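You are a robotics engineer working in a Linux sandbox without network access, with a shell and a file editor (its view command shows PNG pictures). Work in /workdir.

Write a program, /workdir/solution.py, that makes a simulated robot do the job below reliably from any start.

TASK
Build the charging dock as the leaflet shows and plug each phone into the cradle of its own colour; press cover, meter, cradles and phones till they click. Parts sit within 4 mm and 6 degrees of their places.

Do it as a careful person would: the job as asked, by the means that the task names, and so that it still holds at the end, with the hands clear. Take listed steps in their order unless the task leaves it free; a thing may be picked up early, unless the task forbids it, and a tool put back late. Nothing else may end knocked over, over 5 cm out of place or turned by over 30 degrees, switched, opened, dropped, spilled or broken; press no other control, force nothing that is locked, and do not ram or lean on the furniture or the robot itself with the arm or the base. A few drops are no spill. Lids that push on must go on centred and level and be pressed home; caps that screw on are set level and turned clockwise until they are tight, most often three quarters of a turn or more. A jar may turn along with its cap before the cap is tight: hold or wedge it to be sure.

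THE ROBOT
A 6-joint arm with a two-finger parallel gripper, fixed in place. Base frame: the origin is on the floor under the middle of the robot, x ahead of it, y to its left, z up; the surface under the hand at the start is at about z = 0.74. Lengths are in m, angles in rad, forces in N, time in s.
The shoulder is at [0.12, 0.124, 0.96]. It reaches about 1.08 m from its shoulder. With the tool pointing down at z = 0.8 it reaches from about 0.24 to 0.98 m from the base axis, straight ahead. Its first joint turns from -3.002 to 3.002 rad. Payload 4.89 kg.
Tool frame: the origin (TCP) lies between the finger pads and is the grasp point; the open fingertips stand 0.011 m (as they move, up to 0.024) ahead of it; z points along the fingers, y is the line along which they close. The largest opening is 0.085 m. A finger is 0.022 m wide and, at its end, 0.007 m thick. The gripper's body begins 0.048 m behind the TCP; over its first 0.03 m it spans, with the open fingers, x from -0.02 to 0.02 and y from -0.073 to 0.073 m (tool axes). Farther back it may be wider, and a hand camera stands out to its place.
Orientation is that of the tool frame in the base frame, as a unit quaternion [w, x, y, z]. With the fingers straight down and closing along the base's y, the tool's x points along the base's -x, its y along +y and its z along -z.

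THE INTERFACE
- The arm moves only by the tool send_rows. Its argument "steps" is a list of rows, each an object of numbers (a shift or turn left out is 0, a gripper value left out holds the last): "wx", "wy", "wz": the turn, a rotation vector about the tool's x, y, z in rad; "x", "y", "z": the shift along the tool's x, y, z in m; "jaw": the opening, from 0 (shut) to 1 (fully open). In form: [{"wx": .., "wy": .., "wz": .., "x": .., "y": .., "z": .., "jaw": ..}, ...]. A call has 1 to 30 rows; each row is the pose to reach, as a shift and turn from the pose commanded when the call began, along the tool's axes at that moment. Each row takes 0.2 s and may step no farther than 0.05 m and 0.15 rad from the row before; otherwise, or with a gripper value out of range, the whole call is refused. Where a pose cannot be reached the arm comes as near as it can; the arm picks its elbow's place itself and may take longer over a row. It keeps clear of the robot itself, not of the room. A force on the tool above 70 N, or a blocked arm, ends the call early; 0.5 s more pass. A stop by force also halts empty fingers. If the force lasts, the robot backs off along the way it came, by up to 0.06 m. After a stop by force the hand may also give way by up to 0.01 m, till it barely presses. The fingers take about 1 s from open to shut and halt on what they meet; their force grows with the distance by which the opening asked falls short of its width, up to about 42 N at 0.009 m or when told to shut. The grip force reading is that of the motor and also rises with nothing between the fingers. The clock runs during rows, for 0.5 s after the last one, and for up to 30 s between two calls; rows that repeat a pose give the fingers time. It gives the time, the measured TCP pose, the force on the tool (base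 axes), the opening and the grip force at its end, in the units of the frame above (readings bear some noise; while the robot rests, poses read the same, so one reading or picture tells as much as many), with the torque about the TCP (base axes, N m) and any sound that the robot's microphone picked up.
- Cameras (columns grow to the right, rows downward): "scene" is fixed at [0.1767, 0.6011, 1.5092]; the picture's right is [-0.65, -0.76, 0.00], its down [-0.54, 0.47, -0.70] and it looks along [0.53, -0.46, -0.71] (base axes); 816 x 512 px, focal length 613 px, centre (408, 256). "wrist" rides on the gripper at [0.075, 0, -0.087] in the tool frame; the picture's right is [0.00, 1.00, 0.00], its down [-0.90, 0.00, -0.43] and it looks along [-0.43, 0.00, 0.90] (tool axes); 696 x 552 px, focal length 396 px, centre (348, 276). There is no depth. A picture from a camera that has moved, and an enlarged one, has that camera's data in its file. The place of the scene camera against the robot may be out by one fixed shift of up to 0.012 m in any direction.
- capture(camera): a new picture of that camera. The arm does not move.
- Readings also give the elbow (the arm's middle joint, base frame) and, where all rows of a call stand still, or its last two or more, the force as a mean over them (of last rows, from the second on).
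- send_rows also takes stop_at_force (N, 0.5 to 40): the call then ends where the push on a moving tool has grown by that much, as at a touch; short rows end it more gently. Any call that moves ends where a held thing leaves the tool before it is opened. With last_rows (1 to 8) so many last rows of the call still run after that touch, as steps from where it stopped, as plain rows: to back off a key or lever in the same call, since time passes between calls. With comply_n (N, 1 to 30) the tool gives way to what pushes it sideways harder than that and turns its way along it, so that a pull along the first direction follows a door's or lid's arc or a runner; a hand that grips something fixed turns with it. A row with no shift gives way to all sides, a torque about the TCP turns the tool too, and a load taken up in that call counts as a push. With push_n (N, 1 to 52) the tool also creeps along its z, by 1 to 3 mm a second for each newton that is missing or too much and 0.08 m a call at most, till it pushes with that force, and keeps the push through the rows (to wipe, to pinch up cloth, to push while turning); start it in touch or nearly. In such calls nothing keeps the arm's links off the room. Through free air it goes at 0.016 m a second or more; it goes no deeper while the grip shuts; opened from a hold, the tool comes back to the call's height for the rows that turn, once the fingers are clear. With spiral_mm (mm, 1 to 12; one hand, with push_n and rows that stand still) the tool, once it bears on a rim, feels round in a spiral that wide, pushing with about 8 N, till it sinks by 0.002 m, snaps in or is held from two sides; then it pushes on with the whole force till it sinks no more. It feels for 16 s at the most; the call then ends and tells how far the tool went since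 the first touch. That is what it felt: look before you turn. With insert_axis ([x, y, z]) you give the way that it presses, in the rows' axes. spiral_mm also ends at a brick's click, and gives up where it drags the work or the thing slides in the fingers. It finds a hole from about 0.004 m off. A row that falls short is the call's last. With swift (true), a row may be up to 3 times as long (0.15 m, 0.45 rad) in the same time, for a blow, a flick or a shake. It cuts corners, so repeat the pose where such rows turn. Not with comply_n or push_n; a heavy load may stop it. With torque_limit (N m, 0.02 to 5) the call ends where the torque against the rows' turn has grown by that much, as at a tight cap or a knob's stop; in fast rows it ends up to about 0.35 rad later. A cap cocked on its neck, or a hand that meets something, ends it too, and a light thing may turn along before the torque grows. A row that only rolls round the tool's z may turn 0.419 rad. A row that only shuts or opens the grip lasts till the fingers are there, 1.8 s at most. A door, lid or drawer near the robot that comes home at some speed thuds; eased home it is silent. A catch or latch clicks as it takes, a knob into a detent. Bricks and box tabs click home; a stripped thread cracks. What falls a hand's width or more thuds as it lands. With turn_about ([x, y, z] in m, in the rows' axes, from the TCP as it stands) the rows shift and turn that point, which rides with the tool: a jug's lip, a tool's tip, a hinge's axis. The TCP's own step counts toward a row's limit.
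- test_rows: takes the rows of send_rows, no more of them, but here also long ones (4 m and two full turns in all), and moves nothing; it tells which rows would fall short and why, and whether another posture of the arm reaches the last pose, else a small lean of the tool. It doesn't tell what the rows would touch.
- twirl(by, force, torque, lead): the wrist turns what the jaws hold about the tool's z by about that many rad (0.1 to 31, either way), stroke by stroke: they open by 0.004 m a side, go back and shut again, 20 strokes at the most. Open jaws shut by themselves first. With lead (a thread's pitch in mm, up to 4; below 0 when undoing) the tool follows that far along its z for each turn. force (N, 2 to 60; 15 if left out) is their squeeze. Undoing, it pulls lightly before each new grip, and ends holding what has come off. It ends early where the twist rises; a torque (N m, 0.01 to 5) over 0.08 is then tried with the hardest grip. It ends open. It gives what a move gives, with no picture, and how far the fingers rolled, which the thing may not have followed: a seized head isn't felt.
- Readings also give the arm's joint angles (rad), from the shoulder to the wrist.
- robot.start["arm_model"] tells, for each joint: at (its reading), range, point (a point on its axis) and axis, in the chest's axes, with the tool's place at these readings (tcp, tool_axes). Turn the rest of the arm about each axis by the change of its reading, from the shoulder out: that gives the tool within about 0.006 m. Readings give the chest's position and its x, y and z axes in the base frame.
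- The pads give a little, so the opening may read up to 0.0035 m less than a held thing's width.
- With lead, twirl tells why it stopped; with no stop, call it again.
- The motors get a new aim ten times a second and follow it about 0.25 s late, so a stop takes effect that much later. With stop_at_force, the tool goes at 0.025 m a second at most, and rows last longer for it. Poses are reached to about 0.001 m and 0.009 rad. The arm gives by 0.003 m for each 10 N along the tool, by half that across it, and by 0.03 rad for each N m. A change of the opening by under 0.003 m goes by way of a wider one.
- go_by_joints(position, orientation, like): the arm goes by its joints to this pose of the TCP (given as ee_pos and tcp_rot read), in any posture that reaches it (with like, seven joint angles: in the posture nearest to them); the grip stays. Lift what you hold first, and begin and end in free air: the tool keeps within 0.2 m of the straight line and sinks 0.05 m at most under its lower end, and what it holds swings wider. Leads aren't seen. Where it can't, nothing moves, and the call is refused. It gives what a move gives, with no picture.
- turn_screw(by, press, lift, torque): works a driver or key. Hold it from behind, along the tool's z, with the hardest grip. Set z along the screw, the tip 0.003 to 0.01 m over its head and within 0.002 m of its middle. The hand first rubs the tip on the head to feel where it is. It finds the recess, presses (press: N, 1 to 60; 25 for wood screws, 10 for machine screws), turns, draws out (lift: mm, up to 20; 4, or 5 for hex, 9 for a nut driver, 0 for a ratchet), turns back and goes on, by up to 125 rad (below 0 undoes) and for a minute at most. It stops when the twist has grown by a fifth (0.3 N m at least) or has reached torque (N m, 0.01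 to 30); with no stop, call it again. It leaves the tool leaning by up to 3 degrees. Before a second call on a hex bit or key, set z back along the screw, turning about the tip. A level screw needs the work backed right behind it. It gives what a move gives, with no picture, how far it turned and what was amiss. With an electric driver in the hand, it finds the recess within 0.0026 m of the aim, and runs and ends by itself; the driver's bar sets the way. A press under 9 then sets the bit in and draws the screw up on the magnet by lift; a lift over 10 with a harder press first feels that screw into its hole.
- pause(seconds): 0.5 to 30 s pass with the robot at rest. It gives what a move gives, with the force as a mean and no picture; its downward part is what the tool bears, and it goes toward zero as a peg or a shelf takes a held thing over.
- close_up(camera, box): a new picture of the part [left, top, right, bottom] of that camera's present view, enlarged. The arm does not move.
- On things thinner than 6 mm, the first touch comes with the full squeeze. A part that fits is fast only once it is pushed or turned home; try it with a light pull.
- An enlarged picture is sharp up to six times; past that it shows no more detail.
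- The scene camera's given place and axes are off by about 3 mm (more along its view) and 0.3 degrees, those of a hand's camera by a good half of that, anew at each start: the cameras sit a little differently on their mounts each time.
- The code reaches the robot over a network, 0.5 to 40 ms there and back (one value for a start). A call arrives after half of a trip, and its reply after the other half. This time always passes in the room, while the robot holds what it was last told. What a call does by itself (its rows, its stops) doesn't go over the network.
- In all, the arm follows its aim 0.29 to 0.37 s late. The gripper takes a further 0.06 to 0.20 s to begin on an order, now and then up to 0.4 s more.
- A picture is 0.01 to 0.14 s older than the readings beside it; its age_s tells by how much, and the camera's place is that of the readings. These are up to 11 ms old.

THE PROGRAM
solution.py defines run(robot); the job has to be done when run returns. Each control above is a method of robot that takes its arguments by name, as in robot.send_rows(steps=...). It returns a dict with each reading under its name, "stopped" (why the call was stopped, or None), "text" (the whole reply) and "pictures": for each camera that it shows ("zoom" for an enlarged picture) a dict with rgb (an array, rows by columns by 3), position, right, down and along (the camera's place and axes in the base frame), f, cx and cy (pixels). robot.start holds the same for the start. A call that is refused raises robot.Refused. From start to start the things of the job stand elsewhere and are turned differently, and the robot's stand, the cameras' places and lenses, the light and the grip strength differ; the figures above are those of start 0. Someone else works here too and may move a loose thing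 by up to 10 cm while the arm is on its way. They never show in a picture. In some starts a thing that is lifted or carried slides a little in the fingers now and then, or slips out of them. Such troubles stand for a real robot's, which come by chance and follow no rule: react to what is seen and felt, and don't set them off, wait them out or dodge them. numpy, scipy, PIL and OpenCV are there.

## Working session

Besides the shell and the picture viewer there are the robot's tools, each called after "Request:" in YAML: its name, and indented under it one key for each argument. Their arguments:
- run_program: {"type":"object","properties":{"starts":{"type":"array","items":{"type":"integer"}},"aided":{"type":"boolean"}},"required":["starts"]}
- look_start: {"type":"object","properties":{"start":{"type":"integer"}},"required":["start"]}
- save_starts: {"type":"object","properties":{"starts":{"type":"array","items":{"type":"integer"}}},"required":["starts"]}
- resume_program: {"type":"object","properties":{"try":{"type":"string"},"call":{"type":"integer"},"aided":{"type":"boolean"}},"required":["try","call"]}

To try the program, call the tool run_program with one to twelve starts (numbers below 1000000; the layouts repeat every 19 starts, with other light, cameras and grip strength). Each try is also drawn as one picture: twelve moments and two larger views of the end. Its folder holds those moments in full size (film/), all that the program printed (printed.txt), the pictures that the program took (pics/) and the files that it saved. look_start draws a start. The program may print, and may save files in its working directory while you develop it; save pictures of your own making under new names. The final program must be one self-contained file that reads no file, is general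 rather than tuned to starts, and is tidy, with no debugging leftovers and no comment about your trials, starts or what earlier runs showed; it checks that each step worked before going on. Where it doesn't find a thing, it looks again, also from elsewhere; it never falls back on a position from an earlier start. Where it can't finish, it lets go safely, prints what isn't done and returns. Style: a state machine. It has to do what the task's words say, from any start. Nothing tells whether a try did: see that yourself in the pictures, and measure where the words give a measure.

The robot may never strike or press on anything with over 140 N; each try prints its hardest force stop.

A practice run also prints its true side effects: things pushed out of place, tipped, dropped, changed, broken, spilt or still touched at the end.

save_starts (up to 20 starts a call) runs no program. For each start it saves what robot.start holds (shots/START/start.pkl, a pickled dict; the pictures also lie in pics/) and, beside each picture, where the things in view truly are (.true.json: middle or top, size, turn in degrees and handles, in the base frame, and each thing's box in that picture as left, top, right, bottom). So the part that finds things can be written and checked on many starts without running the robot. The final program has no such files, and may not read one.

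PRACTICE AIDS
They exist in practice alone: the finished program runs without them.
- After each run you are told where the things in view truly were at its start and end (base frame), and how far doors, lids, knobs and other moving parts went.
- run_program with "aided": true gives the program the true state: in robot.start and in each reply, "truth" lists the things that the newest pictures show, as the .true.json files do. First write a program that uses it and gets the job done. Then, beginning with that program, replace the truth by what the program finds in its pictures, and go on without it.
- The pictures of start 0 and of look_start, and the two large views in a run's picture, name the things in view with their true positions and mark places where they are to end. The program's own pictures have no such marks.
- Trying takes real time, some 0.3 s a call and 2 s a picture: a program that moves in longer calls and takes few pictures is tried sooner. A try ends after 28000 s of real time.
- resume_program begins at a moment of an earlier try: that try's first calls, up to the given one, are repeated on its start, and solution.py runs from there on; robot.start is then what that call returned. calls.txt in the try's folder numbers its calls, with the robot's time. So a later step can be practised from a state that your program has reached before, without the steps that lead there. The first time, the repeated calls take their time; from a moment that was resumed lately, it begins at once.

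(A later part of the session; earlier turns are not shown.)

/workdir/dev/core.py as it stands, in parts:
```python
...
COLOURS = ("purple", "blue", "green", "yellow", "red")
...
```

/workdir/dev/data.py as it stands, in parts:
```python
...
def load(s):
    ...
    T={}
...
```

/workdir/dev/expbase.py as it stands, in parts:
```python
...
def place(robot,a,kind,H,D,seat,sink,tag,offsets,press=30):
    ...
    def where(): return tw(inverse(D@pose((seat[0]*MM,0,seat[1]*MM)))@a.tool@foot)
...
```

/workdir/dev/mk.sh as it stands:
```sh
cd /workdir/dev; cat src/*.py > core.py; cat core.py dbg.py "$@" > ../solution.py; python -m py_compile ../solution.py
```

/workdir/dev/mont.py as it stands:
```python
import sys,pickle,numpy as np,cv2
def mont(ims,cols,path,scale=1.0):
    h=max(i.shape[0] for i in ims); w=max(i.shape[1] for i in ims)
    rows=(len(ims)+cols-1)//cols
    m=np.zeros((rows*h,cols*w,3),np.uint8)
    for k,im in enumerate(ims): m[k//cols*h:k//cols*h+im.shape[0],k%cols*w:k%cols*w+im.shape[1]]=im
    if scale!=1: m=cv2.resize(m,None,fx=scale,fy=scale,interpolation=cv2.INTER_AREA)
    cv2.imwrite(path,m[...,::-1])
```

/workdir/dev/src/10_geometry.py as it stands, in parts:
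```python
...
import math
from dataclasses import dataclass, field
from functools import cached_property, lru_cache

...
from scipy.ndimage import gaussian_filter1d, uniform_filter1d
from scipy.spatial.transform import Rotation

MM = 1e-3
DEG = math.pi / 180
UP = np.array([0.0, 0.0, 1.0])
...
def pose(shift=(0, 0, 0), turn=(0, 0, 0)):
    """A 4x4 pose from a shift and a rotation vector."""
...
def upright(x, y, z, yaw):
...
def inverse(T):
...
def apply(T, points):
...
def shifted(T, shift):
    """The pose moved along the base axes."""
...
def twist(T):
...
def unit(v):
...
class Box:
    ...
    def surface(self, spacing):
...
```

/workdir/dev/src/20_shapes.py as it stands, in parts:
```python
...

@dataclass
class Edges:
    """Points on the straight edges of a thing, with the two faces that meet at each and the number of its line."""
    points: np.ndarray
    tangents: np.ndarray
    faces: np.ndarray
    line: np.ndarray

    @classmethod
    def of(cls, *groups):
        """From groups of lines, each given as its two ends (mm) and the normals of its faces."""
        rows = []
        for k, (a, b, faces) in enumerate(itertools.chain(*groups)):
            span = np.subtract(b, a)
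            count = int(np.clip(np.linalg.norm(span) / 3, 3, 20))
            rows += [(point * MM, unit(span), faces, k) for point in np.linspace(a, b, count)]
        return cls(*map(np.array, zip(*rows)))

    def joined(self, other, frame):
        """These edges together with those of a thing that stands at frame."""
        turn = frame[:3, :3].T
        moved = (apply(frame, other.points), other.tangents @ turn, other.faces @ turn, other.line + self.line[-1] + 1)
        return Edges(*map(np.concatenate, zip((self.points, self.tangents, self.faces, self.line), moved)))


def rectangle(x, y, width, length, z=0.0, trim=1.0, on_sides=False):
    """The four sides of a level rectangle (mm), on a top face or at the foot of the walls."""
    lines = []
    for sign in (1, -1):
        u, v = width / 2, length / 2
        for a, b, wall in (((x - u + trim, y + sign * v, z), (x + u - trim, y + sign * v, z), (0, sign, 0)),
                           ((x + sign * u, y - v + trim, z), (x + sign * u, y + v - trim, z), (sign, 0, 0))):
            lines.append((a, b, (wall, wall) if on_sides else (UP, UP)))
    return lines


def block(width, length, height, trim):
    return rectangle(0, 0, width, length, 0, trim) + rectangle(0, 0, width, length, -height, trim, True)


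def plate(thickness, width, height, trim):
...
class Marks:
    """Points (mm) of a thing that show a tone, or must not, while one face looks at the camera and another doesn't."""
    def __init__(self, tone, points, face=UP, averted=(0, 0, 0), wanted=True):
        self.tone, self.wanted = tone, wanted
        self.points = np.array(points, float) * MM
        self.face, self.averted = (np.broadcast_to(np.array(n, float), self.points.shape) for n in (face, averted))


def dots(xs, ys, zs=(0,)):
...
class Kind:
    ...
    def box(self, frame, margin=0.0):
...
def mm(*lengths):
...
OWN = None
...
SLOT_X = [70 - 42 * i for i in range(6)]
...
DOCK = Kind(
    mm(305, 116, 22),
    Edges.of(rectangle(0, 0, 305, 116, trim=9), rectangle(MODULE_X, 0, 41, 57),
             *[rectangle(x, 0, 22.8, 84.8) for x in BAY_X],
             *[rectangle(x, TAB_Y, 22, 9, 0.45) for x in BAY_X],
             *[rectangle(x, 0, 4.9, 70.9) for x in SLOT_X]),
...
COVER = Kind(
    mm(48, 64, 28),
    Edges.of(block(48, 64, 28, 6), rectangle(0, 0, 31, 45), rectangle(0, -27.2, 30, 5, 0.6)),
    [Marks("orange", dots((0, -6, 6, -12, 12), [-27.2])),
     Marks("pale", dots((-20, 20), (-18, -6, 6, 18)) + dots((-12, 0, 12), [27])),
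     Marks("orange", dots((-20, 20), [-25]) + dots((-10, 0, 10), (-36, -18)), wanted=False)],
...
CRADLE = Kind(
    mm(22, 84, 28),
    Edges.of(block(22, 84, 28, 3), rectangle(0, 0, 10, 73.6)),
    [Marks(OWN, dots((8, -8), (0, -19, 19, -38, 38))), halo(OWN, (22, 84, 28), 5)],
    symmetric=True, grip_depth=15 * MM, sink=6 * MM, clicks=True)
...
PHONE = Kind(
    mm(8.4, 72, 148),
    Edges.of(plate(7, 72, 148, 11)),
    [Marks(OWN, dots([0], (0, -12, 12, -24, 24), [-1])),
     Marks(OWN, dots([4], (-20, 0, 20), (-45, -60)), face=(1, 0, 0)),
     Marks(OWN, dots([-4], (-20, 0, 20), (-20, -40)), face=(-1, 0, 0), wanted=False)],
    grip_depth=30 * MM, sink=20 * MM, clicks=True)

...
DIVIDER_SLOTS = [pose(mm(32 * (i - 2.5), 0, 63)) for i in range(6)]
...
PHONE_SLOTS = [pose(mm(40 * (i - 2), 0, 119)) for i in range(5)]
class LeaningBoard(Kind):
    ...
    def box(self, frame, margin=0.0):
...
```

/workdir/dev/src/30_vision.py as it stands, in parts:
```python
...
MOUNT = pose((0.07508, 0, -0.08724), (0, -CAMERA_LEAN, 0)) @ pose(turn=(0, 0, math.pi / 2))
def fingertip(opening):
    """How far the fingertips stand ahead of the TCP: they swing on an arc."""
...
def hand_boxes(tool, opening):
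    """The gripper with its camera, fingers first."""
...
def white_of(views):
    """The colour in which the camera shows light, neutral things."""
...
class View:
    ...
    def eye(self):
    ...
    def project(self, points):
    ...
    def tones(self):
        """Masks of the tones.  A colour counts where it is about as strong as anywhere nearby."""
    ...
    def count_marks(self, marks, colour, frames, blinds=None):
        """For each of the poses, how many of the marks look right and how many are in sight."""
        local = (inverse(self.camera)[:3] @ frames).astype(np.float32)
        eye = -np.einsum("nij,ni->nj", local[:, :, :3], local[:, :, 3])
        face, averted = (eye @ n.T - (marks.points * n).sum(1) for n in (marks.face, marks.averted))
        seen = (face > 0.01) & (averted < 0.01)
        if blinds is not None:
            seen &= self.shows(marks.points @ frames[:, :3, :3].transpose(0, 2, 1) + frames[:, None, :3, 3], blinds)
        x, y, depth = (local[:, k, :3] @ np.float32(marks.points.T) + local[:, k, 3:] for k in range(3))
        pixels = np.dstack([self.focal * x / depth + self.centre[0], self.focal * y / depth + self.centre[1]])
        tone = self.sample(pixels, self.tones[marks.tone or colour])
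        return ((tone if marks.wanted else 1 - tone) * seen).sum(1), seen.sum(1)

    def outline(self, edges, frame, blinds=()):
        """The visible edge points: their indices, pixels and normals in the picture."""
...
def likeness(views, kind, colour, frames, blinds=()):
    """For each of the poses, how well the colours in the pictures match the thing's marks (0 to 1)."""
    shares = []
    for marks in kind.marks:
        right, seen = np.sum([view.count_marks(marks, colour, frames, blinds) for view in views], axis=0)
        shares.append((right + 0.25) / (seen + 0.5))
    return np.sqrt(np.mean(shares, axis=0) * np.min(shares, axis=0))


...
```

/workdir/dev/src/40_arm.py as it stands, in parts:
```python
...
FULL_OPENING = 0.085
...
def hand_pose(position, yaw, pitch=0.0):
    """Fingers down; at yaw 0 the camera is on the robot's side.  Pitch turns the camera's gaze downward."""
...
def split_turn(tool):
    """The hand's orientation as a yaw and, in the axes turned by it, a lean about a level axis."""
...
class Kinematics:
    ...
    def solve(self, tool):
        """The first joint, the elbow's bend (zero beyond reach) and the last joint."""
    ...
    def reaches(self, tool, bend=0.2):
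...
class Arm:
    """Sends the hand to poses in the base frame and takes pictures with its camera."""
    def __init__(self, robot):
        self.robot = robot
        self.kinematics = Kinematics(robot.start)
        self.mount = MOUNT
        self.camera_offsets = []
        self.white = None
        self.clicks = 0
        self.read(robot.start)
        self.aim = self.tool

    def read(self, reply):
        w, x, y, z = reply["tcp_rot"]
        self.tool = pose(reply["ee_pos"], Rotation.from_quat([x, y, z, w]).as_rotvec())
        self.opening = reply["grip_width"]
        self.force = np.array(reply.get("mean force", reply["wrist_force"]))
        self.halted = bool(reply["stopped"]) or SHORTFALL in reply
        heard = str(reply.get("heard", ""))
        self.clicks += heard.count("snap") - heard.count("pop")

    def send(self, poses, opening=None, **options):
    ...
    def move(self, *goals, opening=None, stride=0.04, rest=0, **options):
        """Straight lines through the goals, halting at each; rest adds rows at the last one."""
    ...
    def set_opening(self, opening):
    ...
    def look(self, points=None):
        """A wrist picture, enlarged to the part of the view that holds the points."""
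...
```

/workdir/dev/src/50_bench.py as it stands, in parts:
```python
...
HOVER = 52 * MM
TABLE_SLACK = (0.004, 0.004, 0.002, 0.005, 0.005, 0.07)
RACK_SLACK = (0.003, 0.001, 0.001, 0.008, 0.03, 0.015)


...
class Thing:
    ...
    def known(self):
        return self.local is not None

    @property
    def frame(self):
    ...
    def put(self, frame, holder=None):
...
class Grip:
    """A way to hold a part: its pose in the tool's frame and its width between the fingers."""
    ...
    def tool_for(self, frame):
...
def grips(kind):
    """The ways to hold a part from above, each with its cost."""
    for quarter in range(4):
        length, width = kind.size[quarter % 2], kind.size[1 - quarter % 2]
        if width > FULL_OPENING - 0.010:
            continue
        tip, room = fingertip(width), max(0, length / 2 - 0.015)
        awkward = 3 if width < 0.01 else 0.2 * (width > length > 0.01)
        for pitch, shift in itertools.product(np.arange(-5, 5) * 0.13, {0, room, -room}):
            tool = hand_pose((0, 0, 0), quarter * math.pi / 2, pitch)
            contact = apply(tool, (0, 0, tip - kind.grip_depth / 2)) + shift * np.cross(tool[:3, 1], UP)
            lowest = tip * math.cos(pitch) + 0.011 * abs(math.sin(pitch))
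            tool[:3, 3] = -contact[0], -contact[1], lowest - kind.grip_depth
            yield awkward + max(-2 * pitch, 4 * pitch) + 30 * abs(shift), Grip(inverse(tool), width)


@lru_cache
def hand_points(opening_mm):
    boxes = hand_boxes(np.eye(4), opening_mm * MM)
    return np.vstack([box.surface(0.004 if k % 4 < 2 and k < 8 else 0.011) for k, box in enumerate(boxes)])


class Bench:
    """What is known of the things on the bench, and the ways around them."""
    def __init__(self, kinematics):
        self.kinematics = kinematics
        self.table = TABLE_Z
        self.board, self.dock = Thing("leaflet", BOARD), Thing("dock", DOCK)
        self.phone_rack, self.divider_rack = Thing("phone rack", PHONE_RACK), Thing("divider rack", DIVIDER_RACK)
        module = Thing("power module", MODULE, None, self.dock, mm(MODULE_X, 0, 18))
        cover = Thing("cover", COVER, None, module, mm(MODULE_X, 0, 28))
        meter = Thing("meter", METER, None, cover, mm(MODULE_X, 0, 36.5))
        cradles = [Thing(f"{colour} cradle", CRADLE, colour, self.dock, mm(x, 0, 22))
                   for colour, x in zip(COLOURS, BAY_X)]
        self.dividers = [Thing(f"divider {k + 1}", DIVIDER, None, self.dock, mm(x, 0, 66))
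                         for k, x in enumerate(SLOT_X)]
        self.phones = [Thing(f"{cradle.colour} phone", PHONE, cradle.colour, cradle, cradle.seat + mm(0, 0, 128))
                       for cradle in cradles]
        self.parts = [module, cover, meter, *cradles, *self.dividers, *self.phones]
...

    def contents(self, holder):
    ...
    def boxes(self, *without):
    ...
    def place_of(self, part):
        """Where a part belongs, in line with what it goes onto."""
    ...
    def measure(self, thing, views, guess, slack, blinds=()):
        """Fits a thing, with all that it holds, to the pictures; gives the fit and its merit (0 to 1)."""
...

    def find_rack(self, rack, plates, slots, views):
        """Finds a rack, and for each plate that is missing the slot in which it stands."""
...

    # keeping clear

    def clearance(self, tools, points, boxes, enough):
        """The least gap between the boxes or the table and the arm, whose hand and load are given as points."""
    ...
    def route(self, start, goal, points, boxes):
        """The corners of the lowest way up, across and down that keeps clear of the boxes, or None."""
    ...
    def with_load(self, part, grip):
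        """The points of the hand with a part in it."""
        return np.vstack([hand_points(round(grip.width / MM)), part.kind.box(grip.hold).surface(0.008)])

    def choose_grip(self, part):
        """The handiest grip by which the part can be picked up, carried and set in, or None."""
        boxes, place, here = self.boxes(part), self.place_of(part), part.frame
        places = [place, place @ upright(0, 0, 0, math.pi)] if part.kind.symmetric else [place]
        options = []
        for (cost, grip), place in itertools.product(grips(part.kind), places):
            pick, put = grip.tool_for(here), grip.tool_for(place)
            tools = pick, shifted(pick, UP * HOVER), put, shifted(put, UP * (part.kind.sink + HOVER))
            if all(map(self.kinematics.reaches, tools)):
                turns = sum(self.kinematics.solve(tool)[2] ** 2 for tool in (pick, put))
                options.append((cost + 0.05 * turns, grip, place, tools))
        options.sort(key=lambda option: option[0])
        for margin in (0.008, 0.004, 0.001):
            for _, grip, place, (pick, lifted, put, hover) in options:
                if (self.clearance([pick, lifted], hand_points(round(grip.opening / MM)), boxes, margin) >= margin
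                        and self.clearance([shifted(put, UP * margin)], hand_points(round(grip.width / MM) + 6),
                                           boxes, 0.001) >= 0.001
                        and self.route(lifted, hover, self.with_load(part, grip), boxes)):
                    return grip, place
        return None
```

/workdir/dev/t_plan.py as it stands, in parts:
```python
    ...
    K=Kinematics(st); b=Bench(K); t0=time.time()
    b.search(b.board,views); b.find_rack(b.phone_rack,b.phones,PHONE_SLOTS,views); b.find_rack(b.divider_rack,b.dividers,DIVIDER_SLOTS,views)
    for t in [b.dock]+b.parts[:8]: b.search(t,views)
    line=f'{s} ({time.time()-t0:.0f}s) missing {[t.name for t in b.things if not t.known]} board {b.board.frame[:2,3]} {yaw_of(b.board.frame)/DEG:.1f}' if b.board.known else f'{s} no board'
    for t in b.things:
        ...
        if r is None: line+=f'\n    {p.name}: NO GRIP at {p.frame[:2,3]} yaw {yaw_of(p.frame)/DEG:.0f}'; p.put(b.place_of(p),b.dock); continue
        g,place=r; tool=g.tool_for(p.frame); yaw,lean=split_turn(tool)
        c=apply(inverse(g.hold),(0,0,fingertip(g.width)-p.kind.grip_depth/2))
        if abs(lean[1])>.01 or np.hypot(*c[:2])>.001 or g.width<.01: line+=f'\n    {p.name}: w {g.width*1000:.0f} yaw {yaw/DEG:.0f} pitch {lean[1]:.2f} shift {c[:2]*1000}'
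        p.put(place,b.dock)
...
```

```bash
cd /workdir/dev && python - <<'EOF'
p='/workdir/dev/src/20_shapes.py'
s=open(p).read()
s=s.replace('''        self.tone, self.wanted = tone, wanted
''','''        self.tone, self.wanted = tone, np.array(wanted)
''')
s=s.replace('''    [Marks(OWN, dots([0], (0, -12, 12, -24, 24), [-1])),
     Marks(OWN, dots([4], (-20, 0, 20), (-45, -60)), face=(1, 0, 0)),
     Marks(OWN, dots([-4], (-20, 0, 20), (-20, -40)), face=(-1, 0, 0), wanted=False)],
''','''    [Marks(OWN, dots([0], (0, -20, 20), [-2]) + dots((4, -4), (0, -20, 20), (-15, -45, -60)),
           face=[UP] * 3 + [(1, 0, 0)] * 9 + [(-1, 0, 0)] * 9, wanted=[True] * 12 + [False] * 9)],
''')
open(p,'w').write(s)
p='/workdir/dev/src/30_vision.py'
s=open(p).read()
s=s.replace("((tone if marks.wanted else 1 - tone) * seen)","(np.where(marks.wanted, tone, 1 - tone) * seen)")
open(p,'w').write(s)
p='/workdir/dev/src/10_geometry.py'
s=open(p).read()
s=s.replace("from scipy.spatial","from scipy.optimize import linear_sum_assignment\nfrom scipy.spatial").replace("from dataclasses","from collections import Counter\nfrom dataclasses").replace("from functools","from enum import Enum, auto\nfrom functools")
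open(p,'w').write(s)
p='/workdir/dev/src/50_bench.py'
s=open(p).read()
s=s.replace("        return self.local is not None\n","        return self.holder.known if self.holder else self.local is not None\n")
s=s.replace('''mm(x, 0, 66))
                         for k, x in enumerate(SLOT_X)]''','''mm(x, 0, 66), self.divider_rack, slot)
                         for k, (x, slot) in enumerate(zip(SLOT_X, DIVIDER_SLOTS))]''')
s=s.replace('''cradle.seat + mm(0, 0, 128))
                       for cradle in cradles]''','''cradle.seat + mm(0, 0, 128),
                             self.phone_rack, slot) for cradle, slot in zip(cradles, PHONE_SLOTS)]''')
a=s.index("    def find_rack"); b=s.index("    # keeping clear")
s=s[:a]+'''    def sort_phones(self, views):
        """Tells by the colours which phone stands in which slot of the rack, and which way round."""
        phones = self.contents(self.phone_rack)
        slots = np.array([phone.frame @ upright(0, 0, 0, yaw) for phone in phones for yaw in (0, math.pi)])
        blinds = [PHONE.box(phone.frame, -MM) for phone in phones]
        merits = np.array([likeness(views, PHONE, phone.colour, slots, blinds).reshape(-1, 2) for phone in phones])
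        for k, slot in zip(*linear_sum_assignment(merits.max(2), maximize=True)):
            phones[k].put(slots[2 * slot + merits[k, slot].argmax()], self.phone_rack)

    def take_stock(self, views):
        """Brings the places of all that stands on the table up to date."""
        for thing in self.things:
            if thing.holder:
                continue
            if thing.known:
                fit, merit = self.measure(thing, views, thing.frame, TABLE_SLACK)
                if merit > thing.kind.least_merit:
                    thing.put(fit.frame)
                    continue
            if self.search(thing, views) and thing is self.phone_rack and self.contents(thing):
                self.sort_phones(views)

'''+s[b:]
s=s.replace("{0, room, -room}","np.unique(np.linspace(-room, room, 5))")
open(p,'w').write(s)
p='/workdir/dev/t_plan.py'
s=open(p).read()
a=s.index("    b.search(b.board"); b=s.index("    line=f'{s} (")
s=s[:a]+"    b.take_stock(views)\n"+s[b:]
open(p,'w').write(s)
p='/workdir/dev/src/40_arm.py'
s=open(p).read()
s=s.replace("        self.clicks = 0\n","        self.sounds = Counter()\n")
s=s.replace('''        heard = str(reply.get("heard", ""))
        self.clicks += heard.count("snap") - heard.count("pop")
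''','''        self.sounds.update({sound: str(reply.get("heard")).count(sound) for sound in ("snap", "pop")})
''')
open(p,'w').write(s)
EOF
cat > src/60_job.py <<'EOF'


# ---------------------------------------------------------------- the job

class State(Enum):
    SURVEY = auto()
    CALIBRATE = auto()
    CHOOSE = auto()
    LOCATE = auto()
    SEARCH = auto()
    GRASP = auto()
    CARRY = auto()
    ALIGN = auto()
    INSERT = auto()
    PRESS = auto()
    RELEASE = auto()
    CHECK = auto()
    MEND = auto()
    FINISH = auto()
    DONE = auto()


# Where the camera looks (x, y) and from how far, with the hand's yaw and pitch; one list for each round.
SURVEY_ROUNDS = (
    [((x, y), 0.555, 0, 0.28) for x, y in ((0.5, -0.45), (0.58, -0.22), (0.58, 0.01), (0.58, 0.24), (0.51, 0.46))],
    [((0.85 * math.cos(b), 0.85 * math.sin(b)), 0.5, b, 0.1) for b in (1.0, 0.6, 0.2, -0.2, -0.6, -1.0)],
    [((0.7 * math.cos(b), 0.7 * math.sin(b)), 0.45, b + 1.4, 0.2) for b in (-0.8, -0.4, 0, 0.4, 0.8)])

# How often a state may be entered for one part.
PATIENCE = {State.SURVEY: 3, State.LOCATE: 12, State.SEARCH: 6, State.ALIGN: 12}

GAP = 3 * MM
PECK = 4.5 * MM


class Job:
    """The state machine.  Each state is a method that returns the next state."""

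    def __init__(self, robot):
        self.arm = Arm(robot)
        self.bench = Bench(self.arm.kinematics)
        self.done, self.doubts = [], []
        self.visits = Counter()
        self.views = []
        self.part = self.grip = None
        self.flip = np.eye(4)
        self.holding = self.calibrated = False

    def run(self):
        state = State.SURVEY
        while state is not State.DONE:
            self.visits[state] += 1
            if self.visits[state] > PATIENCE.get(state, math.inf):
                state = State.FINISH
            state = getattr(self, state.name.lower())()

    # moving and looking

    def shape(self, opening):
        if self.holding:
            return self.bench.with_load(self.part, self.grip), self.bench.boxes(self.part)
        return hand_points(round(max(opening, 0) / MM)), self.bench.boxes()

    def go(self, goal, opening=None):
        """Moves to a pose around all that is known; True if the hand got there."""
        corners = self.bench.route(self.arm.aim, goal, *self.shape(max(opening or 0, self.arm.opening)))
        return corners is not None and self.arm.move(*corners, opening=opening)

    def rise(self, height, **options):
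        return self.arm.move(shifted(self.arm.aim, UP * height), **options)

    def picture(self, points=None):
        view = self.arm.look(points)
        if self.holding:
            view.blinds.append(self.part.kind.box(self.arm.tool @ self.grip.hold, 3 * MM))
        return view

    def views_of(self, spot, distance, yaw, pitch, points=None):
        """A picture of a spot on the table, from as near to the wanted side as the arm gets (none or one)."""
        opening = None if self.holding else FULL_OPENING
        for flatter, farther in itertools.product((0, 0.15, 0.3, 0.45, 0.6), (1, 1.2, 1.4)):
            tool = hand_pose((0, 0, 0), yaw, pitch - flatter)
            gaze = apply(tool @ MOUNT, np.array([0, -0.12, 1]) * distance * farther)
            tool = shifted(tool, (*spot[:2], self.bench.table) - gaze)
            if (self.arm.kinematics.reaches(tool) and self.bench.clearance([tool], *self.shape(FULL_OPENING), 0.03) >= 0.03
                    and self.go(tool, opening)):
                return [self.picture(points)]
        return []

    def tool_over(self, height, offset=(0, 0)):
        """The tool's pose that has the held part so high above its place."""
        return self.grip.tool_for(self.bench.place_of(self.part) @ pose((*offset, height)) @ self.flip)

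    def height_over_place(self):
        foot = pose((0, 0, -self.part.kind.height))
        return (inverse(self.bench.place_of(self.part) @ foot) @ self.arm.tool @ self.grip.hold @ foot)[2, 3]

    def still_holding(self):
        self.holding = abs(self.arm.opening - self.grip.width + MM) < 3 * MM
        return self.holding

    def clicks_missing(self):
        wanted = sum(part.kind.clicks for part in {*self.done, self.part})
        return wanted - self.arm.sounds["snap"] + self.arm.sounds["pop"]

    # the states

    def survey(self):
        """Looks over the whole table, and from other sides while something is missing."""
        self.views = []
        for stations in SURVEY_ROUNDS:
            self.views += [view for station in stations for view in self.views_of(*station)]
            if self.arm.white is None:
                self.arm.white = white_of(self.views)
            for view in self.views:
                view.white = self.arm.white
            self.bench.take_stock(self.views)
            if all(thing.known for thing in self.bench.things):
                break
        if not self.bench.dock.known:
            return State.SURVEY
        return State.CHOOSE if self.calibrated else State.CALIBRATE

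    def calibrate(self):
        """Finds how the camera sits on the hand, from views of the dock from all sides."""
        dock = self.bench.dock
        corners = DOCK.box(dock.frame, 0.01).surface(1)
        views = [view for yaw, pitch in ((2.3, 0), (1.4, 0.1), (0.5, 0.35), (-0.4, -0.1), (-1.6, 0.2))
                 for view in self.views_of(dock.frame[:3, 3], 0.31, yaw, pitch, corners)]
        fit = fit_edges(views, DOCK.edges, dock.frame, (0.003,) * 3 + (0.02,) * 3, self.bench.boxes(dock), 0.003)
        if len(views) < 3 or fit.support < 0.6:
            return State.SURVEY
        self.arm.mount = self.arm.mount @ fit.mount
        for view in self.views:
            view.camera = view.camera @ fit.mount
        self.bench.table = fit.frame[2, 3] - DOCK.height
        self.bench.take_stock(self.views)
        dock.put(fit.frame)
        self.calibrated = True
        return State.CHOOSE

    def choose(self):
        """Takes the leaflet's next part."""
        part = next((part for part in self.bench.parts if part not in self.done), None)
        if part is not self.part:
            self.part, self.visits = part, Counter()
        if part is None:
            return State.FINISH
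        return State.LOCATE if part.known else State.SURVEY

    def locate(self):
        """Goes over the part and measures it from close by."""
        part, bench = self.part, self.bench
        choice = bench.choose_grip(part)
        if choice is None:
            return State.SEARCH
        self.grip, self.flip = choice[0], inverse(bench.place_of(part)) @ choice[1]
        if not self.go(shifted(self.grip.tool_for(part.frame), UP * HOVER), self.grip.opening):
            return State.SEARCH
        fit, merit = bench.measure(part, [self.picture()], part.frame, RACK_SLACK if part.holder else TABLE_SLACK)
        if merit < part.kind.least_merit:
            return State.SEARCH
        shift = math.dist(fit.frame[:3, 3], part.frame[:3, 3])
        part.put(fit.frame, part.holder)
        return State.GRASP if shift < 8 * MM else State.LOCATE

    def search(self):
        """Looks around the place where the part was last known, and then everywhere."""
        part, bench = self.part, self.bench
        spot, views = part.frame[:3, 3], []
        for side in (0, 1.0, -1.0):
            views += self.views_of(spot, 0.42, math.atan2(spot[1], spot[0]) + side, 0.2)
            if views and bench.search(part, views):
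                return State.LOCATE
        part.put(None)
        return State.SURVEY

    def grasp(self):
        """Lowers the fingers around the part, shuts them and lifts it."""
        arm, part = self.arm, self.part
        tool = self.grip.tool_for(part.frame)
        arm.move(shifted(tool, UP * (part.kind.grip_depth + 6 * MM)))
        if arm.move(tool, stop_at_force=7):
            arm.set_opening(0)
            if self.still_holding():
                self.grip = Grip(inverse(arm.tool) @ part.frame, self.grip.width)
                self.rise(HOVER, stride=0.015)
                return State.CARRY if self.still_holding() else State.SEARCH
            arm.set_opening(self.grip.opening)
        arm.move(shifted(tool, UP * HOVER))
        return State.LOCATE

    def carry(self):
        """Brings the part over its place."""
        arrived = self.go(self.tool_over(self.part.kind.sink + HOVER))
        if not self.still_holding():
            self.part.put(self.arm.tool @ self.grip.hold)
            return State.SEARCH
        return State.ALIGN if arrived else State.FINISH

    def align(self):
        """Measures how the part sits in the fingers and where the dock stands now."""
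        arm, part, bench = self.arm, self.part, self.bench
        view = arm.look(part.kind.box(arm.tool @ self.grip.hold, 0.012).surface(1))
        closing = np.abs(self.grip.hold[1, :3])
        slack = np.concatenate([0.003 - 0.002 * closing, 0.015 + 0.045 * closing])
        fit, merit = bench.measure(part, [view], arm.tool @ self.grip.hold, slack)
        self.grip = Grip(inverse(arm.tool) @ fit.frame, self.grip.width)
        fit, merit = bench.measure(bench.dock, [self.picture()], bench.dock.frame, DOCK_SLACK)
        bench.dock.put(fit.frame)
        return State.INSERT

    def insert(self):
        """Dips the part's foot into its seat; where it lands on the rim, lifts it and dips again."""
        arm, sink = self.arm, self.part.kind.sink
        for _ in range(3):
            arm.move(self.tool_over(sink + GAP), stride=0.02)
            weight = arm.force[2]
            arm.move(self.tool_over(sink - PECK))
            if self.height_over_place() < sink - 2 * MM or arm.force[2] - weight < 3:
                self.weight = weight
                return State.PRESS
        arm.move(self.tool_over(sink + HOVER))
        return State.ALIGN

    def press(self):
        """Pushes the part down till it clicks or bears on its seat."""
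        arm, kind = self.arm, self.part.kind
        snaps = arm.sounds["snap"]
        for height in (*np.arange(kind.sink - PECK - 5 * MM, 2 * MM, -5 * MM), *np.arange(0.5, -10, -1.5) * MM):
            arm.move(self.tool_over(height))
            push = arm.force[2] - self.weight
            if self.height_over_place() > 4 * MM:
                if push > 15:
                    arm.move(self.tool_over(kind.sink + HOVER), stride=0.015)
                    return State.ALIGN
            elif arm.sounds["snap"] > snaps or push > (17 if kind.clicks else 4):
                break
        return State.RELEASE

    def release(self):
        self.arm.set_opening(min(FULL_OPENING, self.grip.width + (0.007 if self.part.kind is CRADLE else 0.013)))
        self.holding = False
        self.rise(HOVER, stride=0.02)
        return State.CHECK

    def check(self):
        """Looks whether the part sits in its place."""
        part, bench = self.part, self.bench
        view = self.picture()
        part.put(bench.place_of(part) @ self.flip)
        fit, merit = bench.measure(bench.dock, [view], bench.dock.frame, DOCK_SLACK)
        bench.dock.put(fit.frame)
        fit, merit = bench.measure(part, [view], part.frame, SEATED_SLACK)
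        part.put(fit.frame, bench.dock)
        self.done.append(part)
        return State.MEND if self.clicks_missing() > 0 else State.CHOOSE

    def mend(self):
        """Presses home with the fingertips whatever has not clicked, or has come loose again."""
        part = self.part
        suspects = [part.base, part] if self.arm.sounds["pop"] else [part, part.base]
        for suspect in dict.fromkeys(suspects + self.done[::-1]):
            if suspect.kind.clicks and self.clicks_missing() > 0:
                self.poke(suspect)
        if self.clicks_missing() > 0:
            self.doubts.append(f"no click was heard for the {part.name}")
        self.arm.sounds = Counter(snap=sum(part.kind.clicks for part in self.done))
        return State.CHOOSE

    def poke(self, part):
        arm = self.arm
        for tool, away in self.bench.pokes(part):
            if self.go(shifted(tool, away * 0.06), 0) and arm.move(shifted(tool, UP * 6 * MM), stop_at_force=5):
                snaps = arm.sounds["snap"]
                for height in np.arange(1, -12, -2) * MM:
                    arm.move(shifted(tool, UP * height))
                    if arm.sounds["snap"] > snaps or arm.force[2] > 16:
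                        break
                arm.move(shifted(tool, UP * 6 * MM), shifted(tool, away * 0.06))
                return

    def finish(self):
        """Takes the hand clear and tells what is left."""
        self.rise(0.08)
        left = [part.name for part in self.bench.parts if part not in self.done]
        print("Not done: " + ", ".join(left) if left else "The dock is built and the phones are plugged in.")
        for doubt in self.doubts:
            print("Unsure: " + doubt)
        return State.DONE


def run(robot):
    Job(robot).run()
EOF
python - <<'EOF'
p='/workdir/dev/src/50_bench.py'
s=open(p).read()
s=s.replace('''RACK_SLACK = (0.003, 0.001, 0.001, 0.008, 0.03, 0.015)
''','''RACK_SLACK = (0.003, 0.0015, 0.001, 0.008, 0.03, 0.015)
DOCK_SLACK = (0.0015, 0.0015, 0.0003, 0.002, 0.001, 0.01)
SEATED_SLACK = (0.002, 0.0015, 0.0015, 0.015, 0.02, 0.015)
''')
s+='''
    def pokes(self, part):
        """Poses in which the shut fingertips rest on a part that sits in the dock, each with its way out.

        A part that holds another is pressed on the edge at one of its ends, with the hand leaning outward.
        """
        options, ends = [], (1, -1) if part.kind in (COVER, CRADLE) else (0,)
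        for end, quarter, lean in itertools.product(ends, range(4), (0.55, 0.7)):
            turned = self.dock.frame @ pose(turn=(-end * lean, 0, 0)) @ hand_pose((0, 0, 0), quarter * math.pi / 2)
            spot = part.frame[:3, 3] + end * part.kind.size[1] / 2 * self.dock.frame[:3, 1]
            inner = abs(end) * ((0.011 if quarter % 2 else 0.007) - 0.004)
            tip = apply(self.dock.frame @ pose(turn=(-end * lean, 0, 0)), (0, end * inner, 0)) - self.dock.frame[:3, 3]
            tool = shifted(turned, spot + tip - apply(turned, (0, 0, fingertip(0))))
            away = unit(UP - tool[:3, 2])
            poses = [shifted(tool, UP * 6 * MM), shifted(tool, away * 0.06)]
            if all(map(self.kinematics.reaches, poses)):
                gap = self.clearance(poses, hand_points(0), self.boxes(part), 0.002)
                options.append((abs(self.kinematics.solve(tool)[2]) - 3000 * gap, tool, away, gap))
        return [(tool, away) for _, tool, away, gap in sorted(options, key=lambda option: option[0]) if gap > 0]
'''
open(p,'w').write(s)
EOF
cat > dbg.py <<'EOF'

import pickle,time as _time,os
np.set_printoptions(suppress=True,linewidth=170,precision=1)
STD={'stopped','time','ee_pos','tcp_rot','wrist_force','torque','grip_width','gripper_force','joint angles','elbow',"joints allow a turn about the tool's z of",'chest position','chest axes','text','pictures','truth','mean force'}
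_read=Arm.read
G={'t':0,'n':0,'pic':0,'job':None,'state':''}
def _rd(s,o):
    _read(s,o); s.reply=o; G['t']=o['time']; G['n']+=1
    ex=[l for l in o['text'].split('\n') if l.split(':')[0] not in STD]
    ex=[l[:150] for l in ex]
    if ex: print('      >>',ex)
Arm.read=_rd
def tw(T): return twist(T)*1000
def draw(view,edges,frame,bl,name):
    im=np.clip(view.rgb,0,255).astype(np.uint8).copy()
    for u in view.outline(edges,frame,bl)[1]: cv2.circle(im,(int(u[0]*16),int(u[1]*16)),14,(255,0,255),-1,cv2.LINE_AA,4)
    cv2.imwrite(name,im[...,::-1],[cv2.IMWRITE_JPEG_QUALITY,88])
_look=Arm.look
def _lk(s,points=None):
    G['n']+=1; return _look(s,points)
Arm.look=_lk
_fit=fit_edges
def fit_edges(views,edges,guess,slack,blinds=(),mount_slack=0.0):
    f=_fit(views,edges,guess,slack,blinds,mount_slack); G['last']=(edges,blinds)
    if mount_slack: print('   calib',len(views),tw(f.mount),'%.2f'%f.support,tw(f.frame))
    return f
_measure=Bench.measure
def _ms(s,thing,views,guess,slack,blinds=()):
    f,m=_measure(s,thing,views,guess,slack,blinds)
    if G['state'] not in('SURVEY','CALIBRATE','SEARCH'):
        G['pic']+=1; name='m%03d_%s_%s.jpg'%(G['pic'],G['state'],thing.name.replace(' ',''))
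        print('    fit %s d='%name[:4],thing.name,tw(inverse(guess)@f.frame),'merit %.2f sup %.2f seen %.2f'%(m,f.support,f.seen))
        draw(views[0],G['last'][0],f.frame,G['last'][1],name)
    return f,m
Bench.measure=_ms
_search=Bench.search
def _se(s,thing,views):
    r=_search(s,thing,views)
    if not r or G['state']=='SEARCH': print('    search',thing.name,r,thing.frame[:3,3]*1000 if r else '')
    return r
Bench.search=_se
_send=Arm.send
def _sd(s,poses,opening=None,**k):
    r=_send(s,poses,opening,**k); j=G['job']
    if G['state'] in('INSERT','PRESS','RELEASE') and j.holding:
        foot=pose((0,0,-j.part.kind.height)); P=j.bench.place_of(j.part)
        e=tw(inverse(P@foot)@s.tool@j.grip.hold@foot@inverse(j.flip)); c=tw(inverse(P@foot)@s.aim@j.grip.hold@foot)
        print('      cmd %.1f'%c[2],e,'F',s.force@P[:3,:3])
    if G['state']=='MEND': print('      mend',s.tool[:3,3]*1000,s.force)
    if G['state']=='GRASP' and opening==0: print('      grip %.1f F %.0f'%(s.opening*1000,s.reply['gripper_force']),s.force)
    return r
Arm.send=_sd
def _wrap(st):
    name=st.name.lower(); f=getattr(Job,name)
    def g(s):
        G['state']=st.name; G['job']=s
        if st.name not in('CHOOSE',): print('[%d t=%.0f] %s %s'%(G['n']-1,G['t'],st.name,s.part.name if s.part and st.name=='LOCATE' else ''))
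        if st.name=='LOCATE':
            r=s.arm.robot; s.arm.robot=None; v=s.views; s.views=[]; rp=s.arm.reply; s.arm.reply=None
            def plain(t): return (t.holder.name if t.holder else None,t.local)
            pickle.dump(dict(things={t.name:plain(t) for t in s.bench.things},table=s.bench.table,mount=s.arm.mount,white=s.arm.white,off=s.arm.camera_offsets,sounds=dict(s.arm.sounds),aim=s.arm.aim,done=[p.name for p in s.done]),open('state%d.pkl'%(G['n']-1),'wb'))
            s.arm.robot=r; s.views=v; s.arm.reply=rp
        r=f(s)
        if st.name=='LOCATE' and s.grip: y,l=split_turn(s.grip.tool_for(s.part.frame)); print('    grip w %.0f yaw %.0f pitch %.2f at'%(s.grip.width*1000,y/DEG,l[1]),s.part.frame[:3,3]*1000)
        return r
    setattr(Job,name,g)
for _s in State:
    if _s.name!='DONE': _wrap(_s)
EOF
sh mk.sh; export OMP_NUM_THREADS=1 OPENBLAS_NUM_THREADS=1; (timeout 560 python t_plan.py $(seq 19 28) > /tmp/o1 2>&1 & timeout 560 python t_plan.py $(seq 29 37) > /tmp/o2 2>&1; wait; cat /tmp/o1 /tmp/o2 | grep -v "cradle: w\|plan [0-9]s")
```

```text
19 (14s) missing [] board [0.93 0.2 ] 0.9
    yellow cradle: NO GRIP at [0.8 0.4] yaw 87
    yellow phone: w 72 yaw -1 pitch -0.13 shift [-0.  0.] 
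20 (15s) missing [] board [0.87 0.18] 0.5 BAD red phone 38 -180
21 (15s) missing [] board [0.78 0.31] 1.1
22 (13s) missing [] board [ 0.88 -0.43] 1.8 BAD green phone 119 -180
    divider 1: w 70 yaw 9 pitch -0.26 shift [-0. -0.]
    divider 2: w 70 yaw 9 pitch -0.13 shift [-0.  0.] 
23 (13s) missing [] board [0.98 0.25] 1.0 BAD green phone 119 180 BAD red phone 81 180
    power module: w 56 yaw 67 pitch -0.39 shift [-0.  0.]
24 (20s) missing [] board [0.83 0.09] 0.8
25 (17s) missing [] board [0.94 0.2 ] -1.3 BAD yellow phone 40 180 BAD red phone 2 180
26 (16s) missing [] board [0.92 0.21] 1.4 BAD red phone 2 180
27 (17s) missing [] board [0.93 0.2 ] 1.0 BAD green phone 121 -180 BAD red phone 79 -180
28 (20s) missing [] board [0.79 0.15] -0.6 BAD yellow phone 37 -180 BAD red phone 3 -180
29 (18s) missing [] board [0.78 0.25] 0.4 BAD yellow phone 39 180 
30 (16s) missing [] board [0.88 0.16] 0.4 BAD green phone 3 -180 BAD red phone 43 -180
31 (14s) missing [] board [0.89 0.2 ] 0.9 BAD green phone 122 180
    purple cradle: NO GRIP at [0.66 0.36] yaw 88 
32 (16s) missing [] board [0.88 0.15] -0.2 BAD yellow phone 79 -180 BAD red phone 81 -180 
33 (16s) missing [] board [0.88 0.28] -0.6 BAD yellow phone 39 -180 BAD red phone 3 -180 
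34 (22s) missing [] board [0.83 0.1 ] 0.5 BAD green phone 78 180 BAD red phone 38 180
35 (15s) missing [] board [0.94 0.15] -0.7 
36 (19s) missing [] board [0.84 0.2 ] 0.8 BAD red phone 43 180
    power module: w 56 yaw 1 pitch -0.13 shift [0. 0.]
    cover: w 48 yaw 6 pitch -0.26 shift [-0.  0.]
    meter: w 30 yaw -61 pitch -0.13 shift [-0. -7.] 
37 (22s) missing [] board [0.79 0.19] -0.7 BAD green phone 1 180 BAD red phone 1 180 
```

```bash
cd /workdir/dev && python - <<'EOF'
p='/workdir/dev/src/20_shapes.py'
s=open(p).read()
s=s.replace('''        self.tone, self.wanted = tone, np.array(wanted)
''','''        self.tone, self.wanted = tone, wanted
''')
s=s.replace('''    [Marks(OWN, dots([0], (0, -20, 20), [-2]) + dots((4, -4), (0, -20, 20), (-15, -45, -60)),
           face=[UP] * 3 + [(1, 0, 0)] * 9 + [(-1, 0, 0)] * 9, wanted=[True] * 12 + [False] * 9)],
''','''    [Marks(OWN, dots([0], (0, -20, 20), [-2]) + dots([4], (0, -20, 20), (-15, -45, -60)), [UP] * 3 + [(1, 0, 0)] * 9),
     Marks(OWN, dots([-4], (0, -20, 20), (-20, -40, -60)), (-1, 0, 0), wanted=False)],
''')
open(p,'w').write(s)
p='/workdir/dev/src/30_vision.py'
s=open(p).read()
s=s.replace("(np.where(marks.wanted, tone, 1 - tone) * seen)","((tone if marks.wanted else 1 - tone) * seen)")
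s=s.replace("shares.append((right + 0.25) / (seen + 0.5))","shares.append((right + 0.4) / (seen + 0.5))")
open(p,'w').write(s)
p='/workdir/dev/src/50_bench.py'
s=open(p).read()
a=s.index("@dataclass\nclass Grip"); b=s.index("@lru_cache")
s=s[:a]+'''@dataclass
class Grip:
    """A way to hold a part: its pose in the tool's frame and its width between the fingers.

    A hand that has to lean sideways tips the part as it shuts; tip is that turn, in the part's frame.
    """
    hold: np.ndarray
    width: float
    tip: np.ndarray

    @property
    def opening(self):
        return min(FULL_OPENING, self.width + 0.013)

    def tool_for(self, frame):
        return frame @ inverse(self.hold)

    def tool_to_pick(self, frame):
        return self.tool_for(frame @ self.tip)


def grips(kind, rolls):
    """The ways to hold a part from above, each with its cost."""
    middle = pose((0, 0, -kind.grip_depth / 2))
    for quarter in range(4):
        length, width = kind.size[quarter % 2], kind.size[1 - quarter % 2]
        if width > FULL_OPENING - 0.010:
            continue
        reach, room = fingertip(width), max(0, length / 2 - 0.015)
        awkward = 3 if width < 0.01 else 0.2 * (width > length > 0.01)
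        for pitch, shift in itertools.product(np.arange(-5, 5) * 0.13, np.unique(np.linspace(-room, room, 5))):
            tool = hand_pose((0, 0, 0), quarter * math.pi / 2, pitch)
            along = np.cross(tool[:3, 1], UP)
            x, y, _ = apply(tool, (0, 0, reach - kind.grip_depth / 2)) + shift * along
            tool[:3, 3] = -x, -y, reach * math.cos(pitch) + 0.011 * abs(math.sin(pitch)) - kind.grip_depth
            for roll in rolls:
                cost = awkward + max(-2 * pitch, 4 * pitch) + 30 * abs(shift) + 250 * width * abs(roll)
                yield cost, Grip(inverse(tool), width, middle @ pose(turn=roll * along) @ inverse(middle))


'''+s[b:]
a=s.index("    def choose_grip"); b=s.index("    def pokes")
s=s[:a]+'''    def choose_grip(self, part):
        """The handiest grip to pick the part up, carry it and set it in, and its turn in its place; or None."""
        boxes, place = self.boxes(part), self.place_of(part)
        flips = [upright(0, 0, 0, yaw) for yaw in (0, math.pi)[:1 + part.kind.symmetric]]
        rolls = [0] if part.holder else np.arange(-3, 4) * 0.13
        options = []
        for (cost, grip), flip in itertools.product(grips(part.kind, rolls), flips):
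            pick, put = grip.tool_to_pick(part.frame), grip.tool_for(place @ flip)
            tools = pick, shifted(pick, UP * HOVER), put, shifted(put, UP * (part.kind.sink + HOVER))
            if all(map(self.kinematics.reaches, tools)):
                turns = sum(self.kinematics.solve(tool)[2] ** 2 for tool in (pick, put))
                options.append((cost + 0.05 * turns, grip, flip, tools))
        best, least = None, math.inf
        for cost, grip, flip, (pick, lifted, put, hover) in sorted(options, key=lambda option: option[0]):
            if cost >= least:
                break
            gap = self.clearance([pick, shifted(pick, UP * HOVER / 2), lifted], hand_points(grip.opening), boxes, 0.007)
            cost += 250 * (0.007 - gap)
            if (gap > 0.001 and cost < least
                    and self.clearance([shifted(put, UP * 0.003)], hand_points(grip.width + 0.006), boxes, 0.001) > 0
                    and self.route(lifted, hover, self.with_load(part, grip), boxes)):
                best, least = (grip, flip), cost
        return best

'''+s[b:]
s=s.replace("def hand_points(opening_mm):\n    boxes = hand_boxes(np.eye(4), opening_mm * MM)","def hand_points(opening):\n    boxes = hand_boxes(np.eye(4), opening)").replace("hand_points(round(grip.width / MM))","hand_points(grip.width)")
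open(p,'w').write(s)
p='/workdir/dev/src/60_job.py'
s=open(p).read()
s=s.replace("hand_points(round(max(opening, 0) / MM))","hand_points(round(opening, 3))")
s=s.replace("self.grip, self.flip = choice[0], inverse(bench.place_of(part)) @ choice[1]","self.grip, self.flip = choice")
s=s.replace("self.grip.tool_for(part.frame)","self.grip.tool_to_pick(part.frame)")
s=s.replace("self.grip = Grip(inverse(arm.tool) @ part.frame, self.grip.width)","self.grip.hold = inverse(arm.tool) @ part.frame @ self.grip.tip")
s=s.replace("self.grip = Grip(inverse(arm.tool) @ fit.frame, self.grip.width)","self.grip.hold = inverse(arm.tool) @ fit.frame")
open(p,'w').write(s)
p='/workdir/dev/t_plan.py'
s=open(p).read()
s=s.replace("g,place=r; tool=g.tool_for(p.frame)","g,flip=r; place=b.place_of(p)@flip; tool=g.tool_to_pick(p.frame)").replace("abs(lean[1])>.01","abs(lean).max()>.01").replace("pitch {lean[1]:.2f}","lean {lean[:2]}")
open(p,'w').write(s)
p='/workdir/dev/dbg.py'
s=open(p).read()
s=s.replace("s.grip.tool_for(s.part.frame)","s.grip.tool_to_pick(s.part.frame)").replace("pitch %.2f at'%(s.grip.width*1000,y/DEG,l[1])","roll %.2f pitch %.2f at'%(s.grip.width*1000,y/DEG,l[0],l[1])")
open(p,'w').write(s)
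EOF
sh mk.sh; export OMP_NUM_THREADS=1 OPENBLAS_NUM_THREADS=1; (timeout 560 python t_plan.py $(seq 19 28) > /tmp/o1 2>&1 & timeout 560 python t_plan.py $(seq 29 37) > /tmp/o2 2>&1; wait; cat /tmp/o1 /tmp/o2 | grep -v "plan [0-9]s")
```

```text
19 (19s) missing [] board [0.93 0.2 ] 0.9
    yellow cradle: w 22 yaw -3 lean [ 0.26 -0.  ] shift [0. 0.]
    yellow phone: w 72 yaw -1 lean [ 0.   -0.13] shift [-0.  0.] 
20 (19s) missing [] board [0.87 0.18] 0.5 BAD red phone 2 -180
    purple cradle: w 22 yaw -11 lean [ 0.   -0.26] shift [-0. -0.] 
21 (22s) missing [] board [0.78 0.31] 1.1
    green cradle: w 22 yaw 22 lean [-0.   -0.13] shift [ 0.  13.5] 
22 (17s) missing [] board [ 0.88 -0.43] 1.8
    divider 1: w 70 yaw 9 lean [-0.   -0.26] shift [-0. -0.]
    divider 2: w 70 yaw 9 lean [-0.   -0.13] shift [-0.  0.] 
23 (16s) missing [] board [0.98 0.25] 1.0
    power module: w 56 yaw 67 lean [-0.   -0.39] shift [-0.  0.]
    purple cradle: w 22 yaw 22 lean [ 0.   -0.13] shift [0. 0.]
    yellow cradle: w 22 yaw 2 lean [ 0.   -0.39] shift [ 0.  13.5] 
24 (22s) missing [] board [0.83 0.09] 0.8
    yellow cradle: w 22 yaw 14 lean [ 0. -0.] shift [ -0.  -13.5] 
25 (15s) missing [] board [0.94 0.2 ] -1.3 BAD red phone 2 180
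    purple cradle: w 22 yaw -15 lean [ 0.   -0.39] shift [0. 0.] 
26 (20s) missing [] board [0.92 0.21] 1.4 BAD red phone 2 180
    purple cradle: w 22 yaw -22 lean [ 0.   -0.39] shift [0. 0.]
    blue cradle: w 22 yaw -20 lean [ 0.   -0.26] shift [-0. -0.]
    green cradle: w 22 yaw 5 lean [ 0.13 -0.13] shift [ 0.  13.5] 
27 (16s) missing [] board [0.93 0.2 ] 1.0 BAD red phone 3 -180
    green cradle: w 22 yaw 0 lean [0. 0.] shift [ 0.  13.5] 
28 (18s) missing [] board [0.79 0.15] -0.6 BAD red phone 3 -180
    blue cradle: w 22 yaw 2 lean [-0. -0.] shift [ -0. -27.] 
29 (20s) missing [] board [0.78 0.25] 0.4 
30 (19s) missing [] board [0.88 0.16] 0.4 BAD green phone 3 -180 BAD red phone 3 -180
    purple cradle: w 22 yaw 7 lean [ 0.   -0.13] shift [ 0. 27.] 
31 (22s) missing [] board [0.89 0.2 ] 0.9
    purple cradle: w 22 yaw -2 lean [ 0.13 -0.  ] shift [0. 0.] 
32 (18s) missing [] board [0.88 0.15] -0.2 BAD red phone 2 -180 
33 (16s) missing [] board [0.88 0.28] -0.6 BAD yellow phone 3 -180 BAD red phone 3 -180 
34 (21s) missing [] board [0.83 0.1 ] 0.5 BAD green phone 3 180 BAD red phone 2 180
    red cradle: w 22 yaw 85 lean [ 0.26 -0.  ] shift [0. 0.] 
35 (21s) missing [] board [0.94 0.15] -0.7 
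36 (23s) missing [] board [0.84 0.2 ] 0.8
    power module: w 56 yaw 1 lean [ 0.   -0.13] shift [0. 0.]
    cover: w 48 yaw 6 lean [-0.   -0.26] shift [-0.  0.]
    meter: w 30 yaw -61 lean [ 0.   -0.13] shift [-0. -7.] 
37 (18s) missing [] board [0.79 0.19] -0.7 BAD green phone 1 180 BAD red phone 1 180 
```

```bash
cd /workdir/dev && cat > t_ph.py <<'EOF'
from data import *
from mont import mont
ims=[]
for s in (20,25,28,30,33,37):
    views,T,st=load(s); w=white_of(views); b=pickle.load(open(f'/tmp/bench{s}.pkl','rb'))
    for v in views[:2]:
        v.white=w
        u=v.project(b.phone_rack.frame[:3,3]+UP*0.06).astype(int); x0,y0=np.clip(u-(90,100),0,(696-180,552-200))
        im=v.rgb.astype(np.uint8); m=im.copy()
        for c,col in zip(COLOURS,((170,0,255),(0,0,255),(0,255,0),(255,255,0),(255,0,0))): m[v.tones[c]>0]=col
        ims+=[cv2.resize(i[y0:y0+200,x0:x0+180],None,fx=1.3,fy=1.3) for i in (im,m)]
mont(ims,8,'/tmp/a.png')
EOF
python t_ph.py; ls ../runs/009_start13 ../runs/015_start4 ../runs/012_start5
```

```text
../runs/009_start13:
calls.txt
cover_dock.png
cover_hand.png
cover_pre.png
coverb_hand.png
cradle_dock.png
cradle_hand.png
cradle_pre.png
cradleb_hand.png
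film
film.png
meter_dock.png
meter_hand.png
meter_pre.png
meterb_hand.png
module_dock.png
module_hand.png
module_pre.png
moduleb_hand.png
pics
printed.txt
solution.py

../runs/012_start5:
calls.txt
cradle_hand.png
cradle_pre.png
film
film.png
phT_hand.png
pics
printed.txt
solution.py

../runs/015_start4:
calls.txt
film
film.png
pics
printed.txt
solution.py
survey.pkl
```

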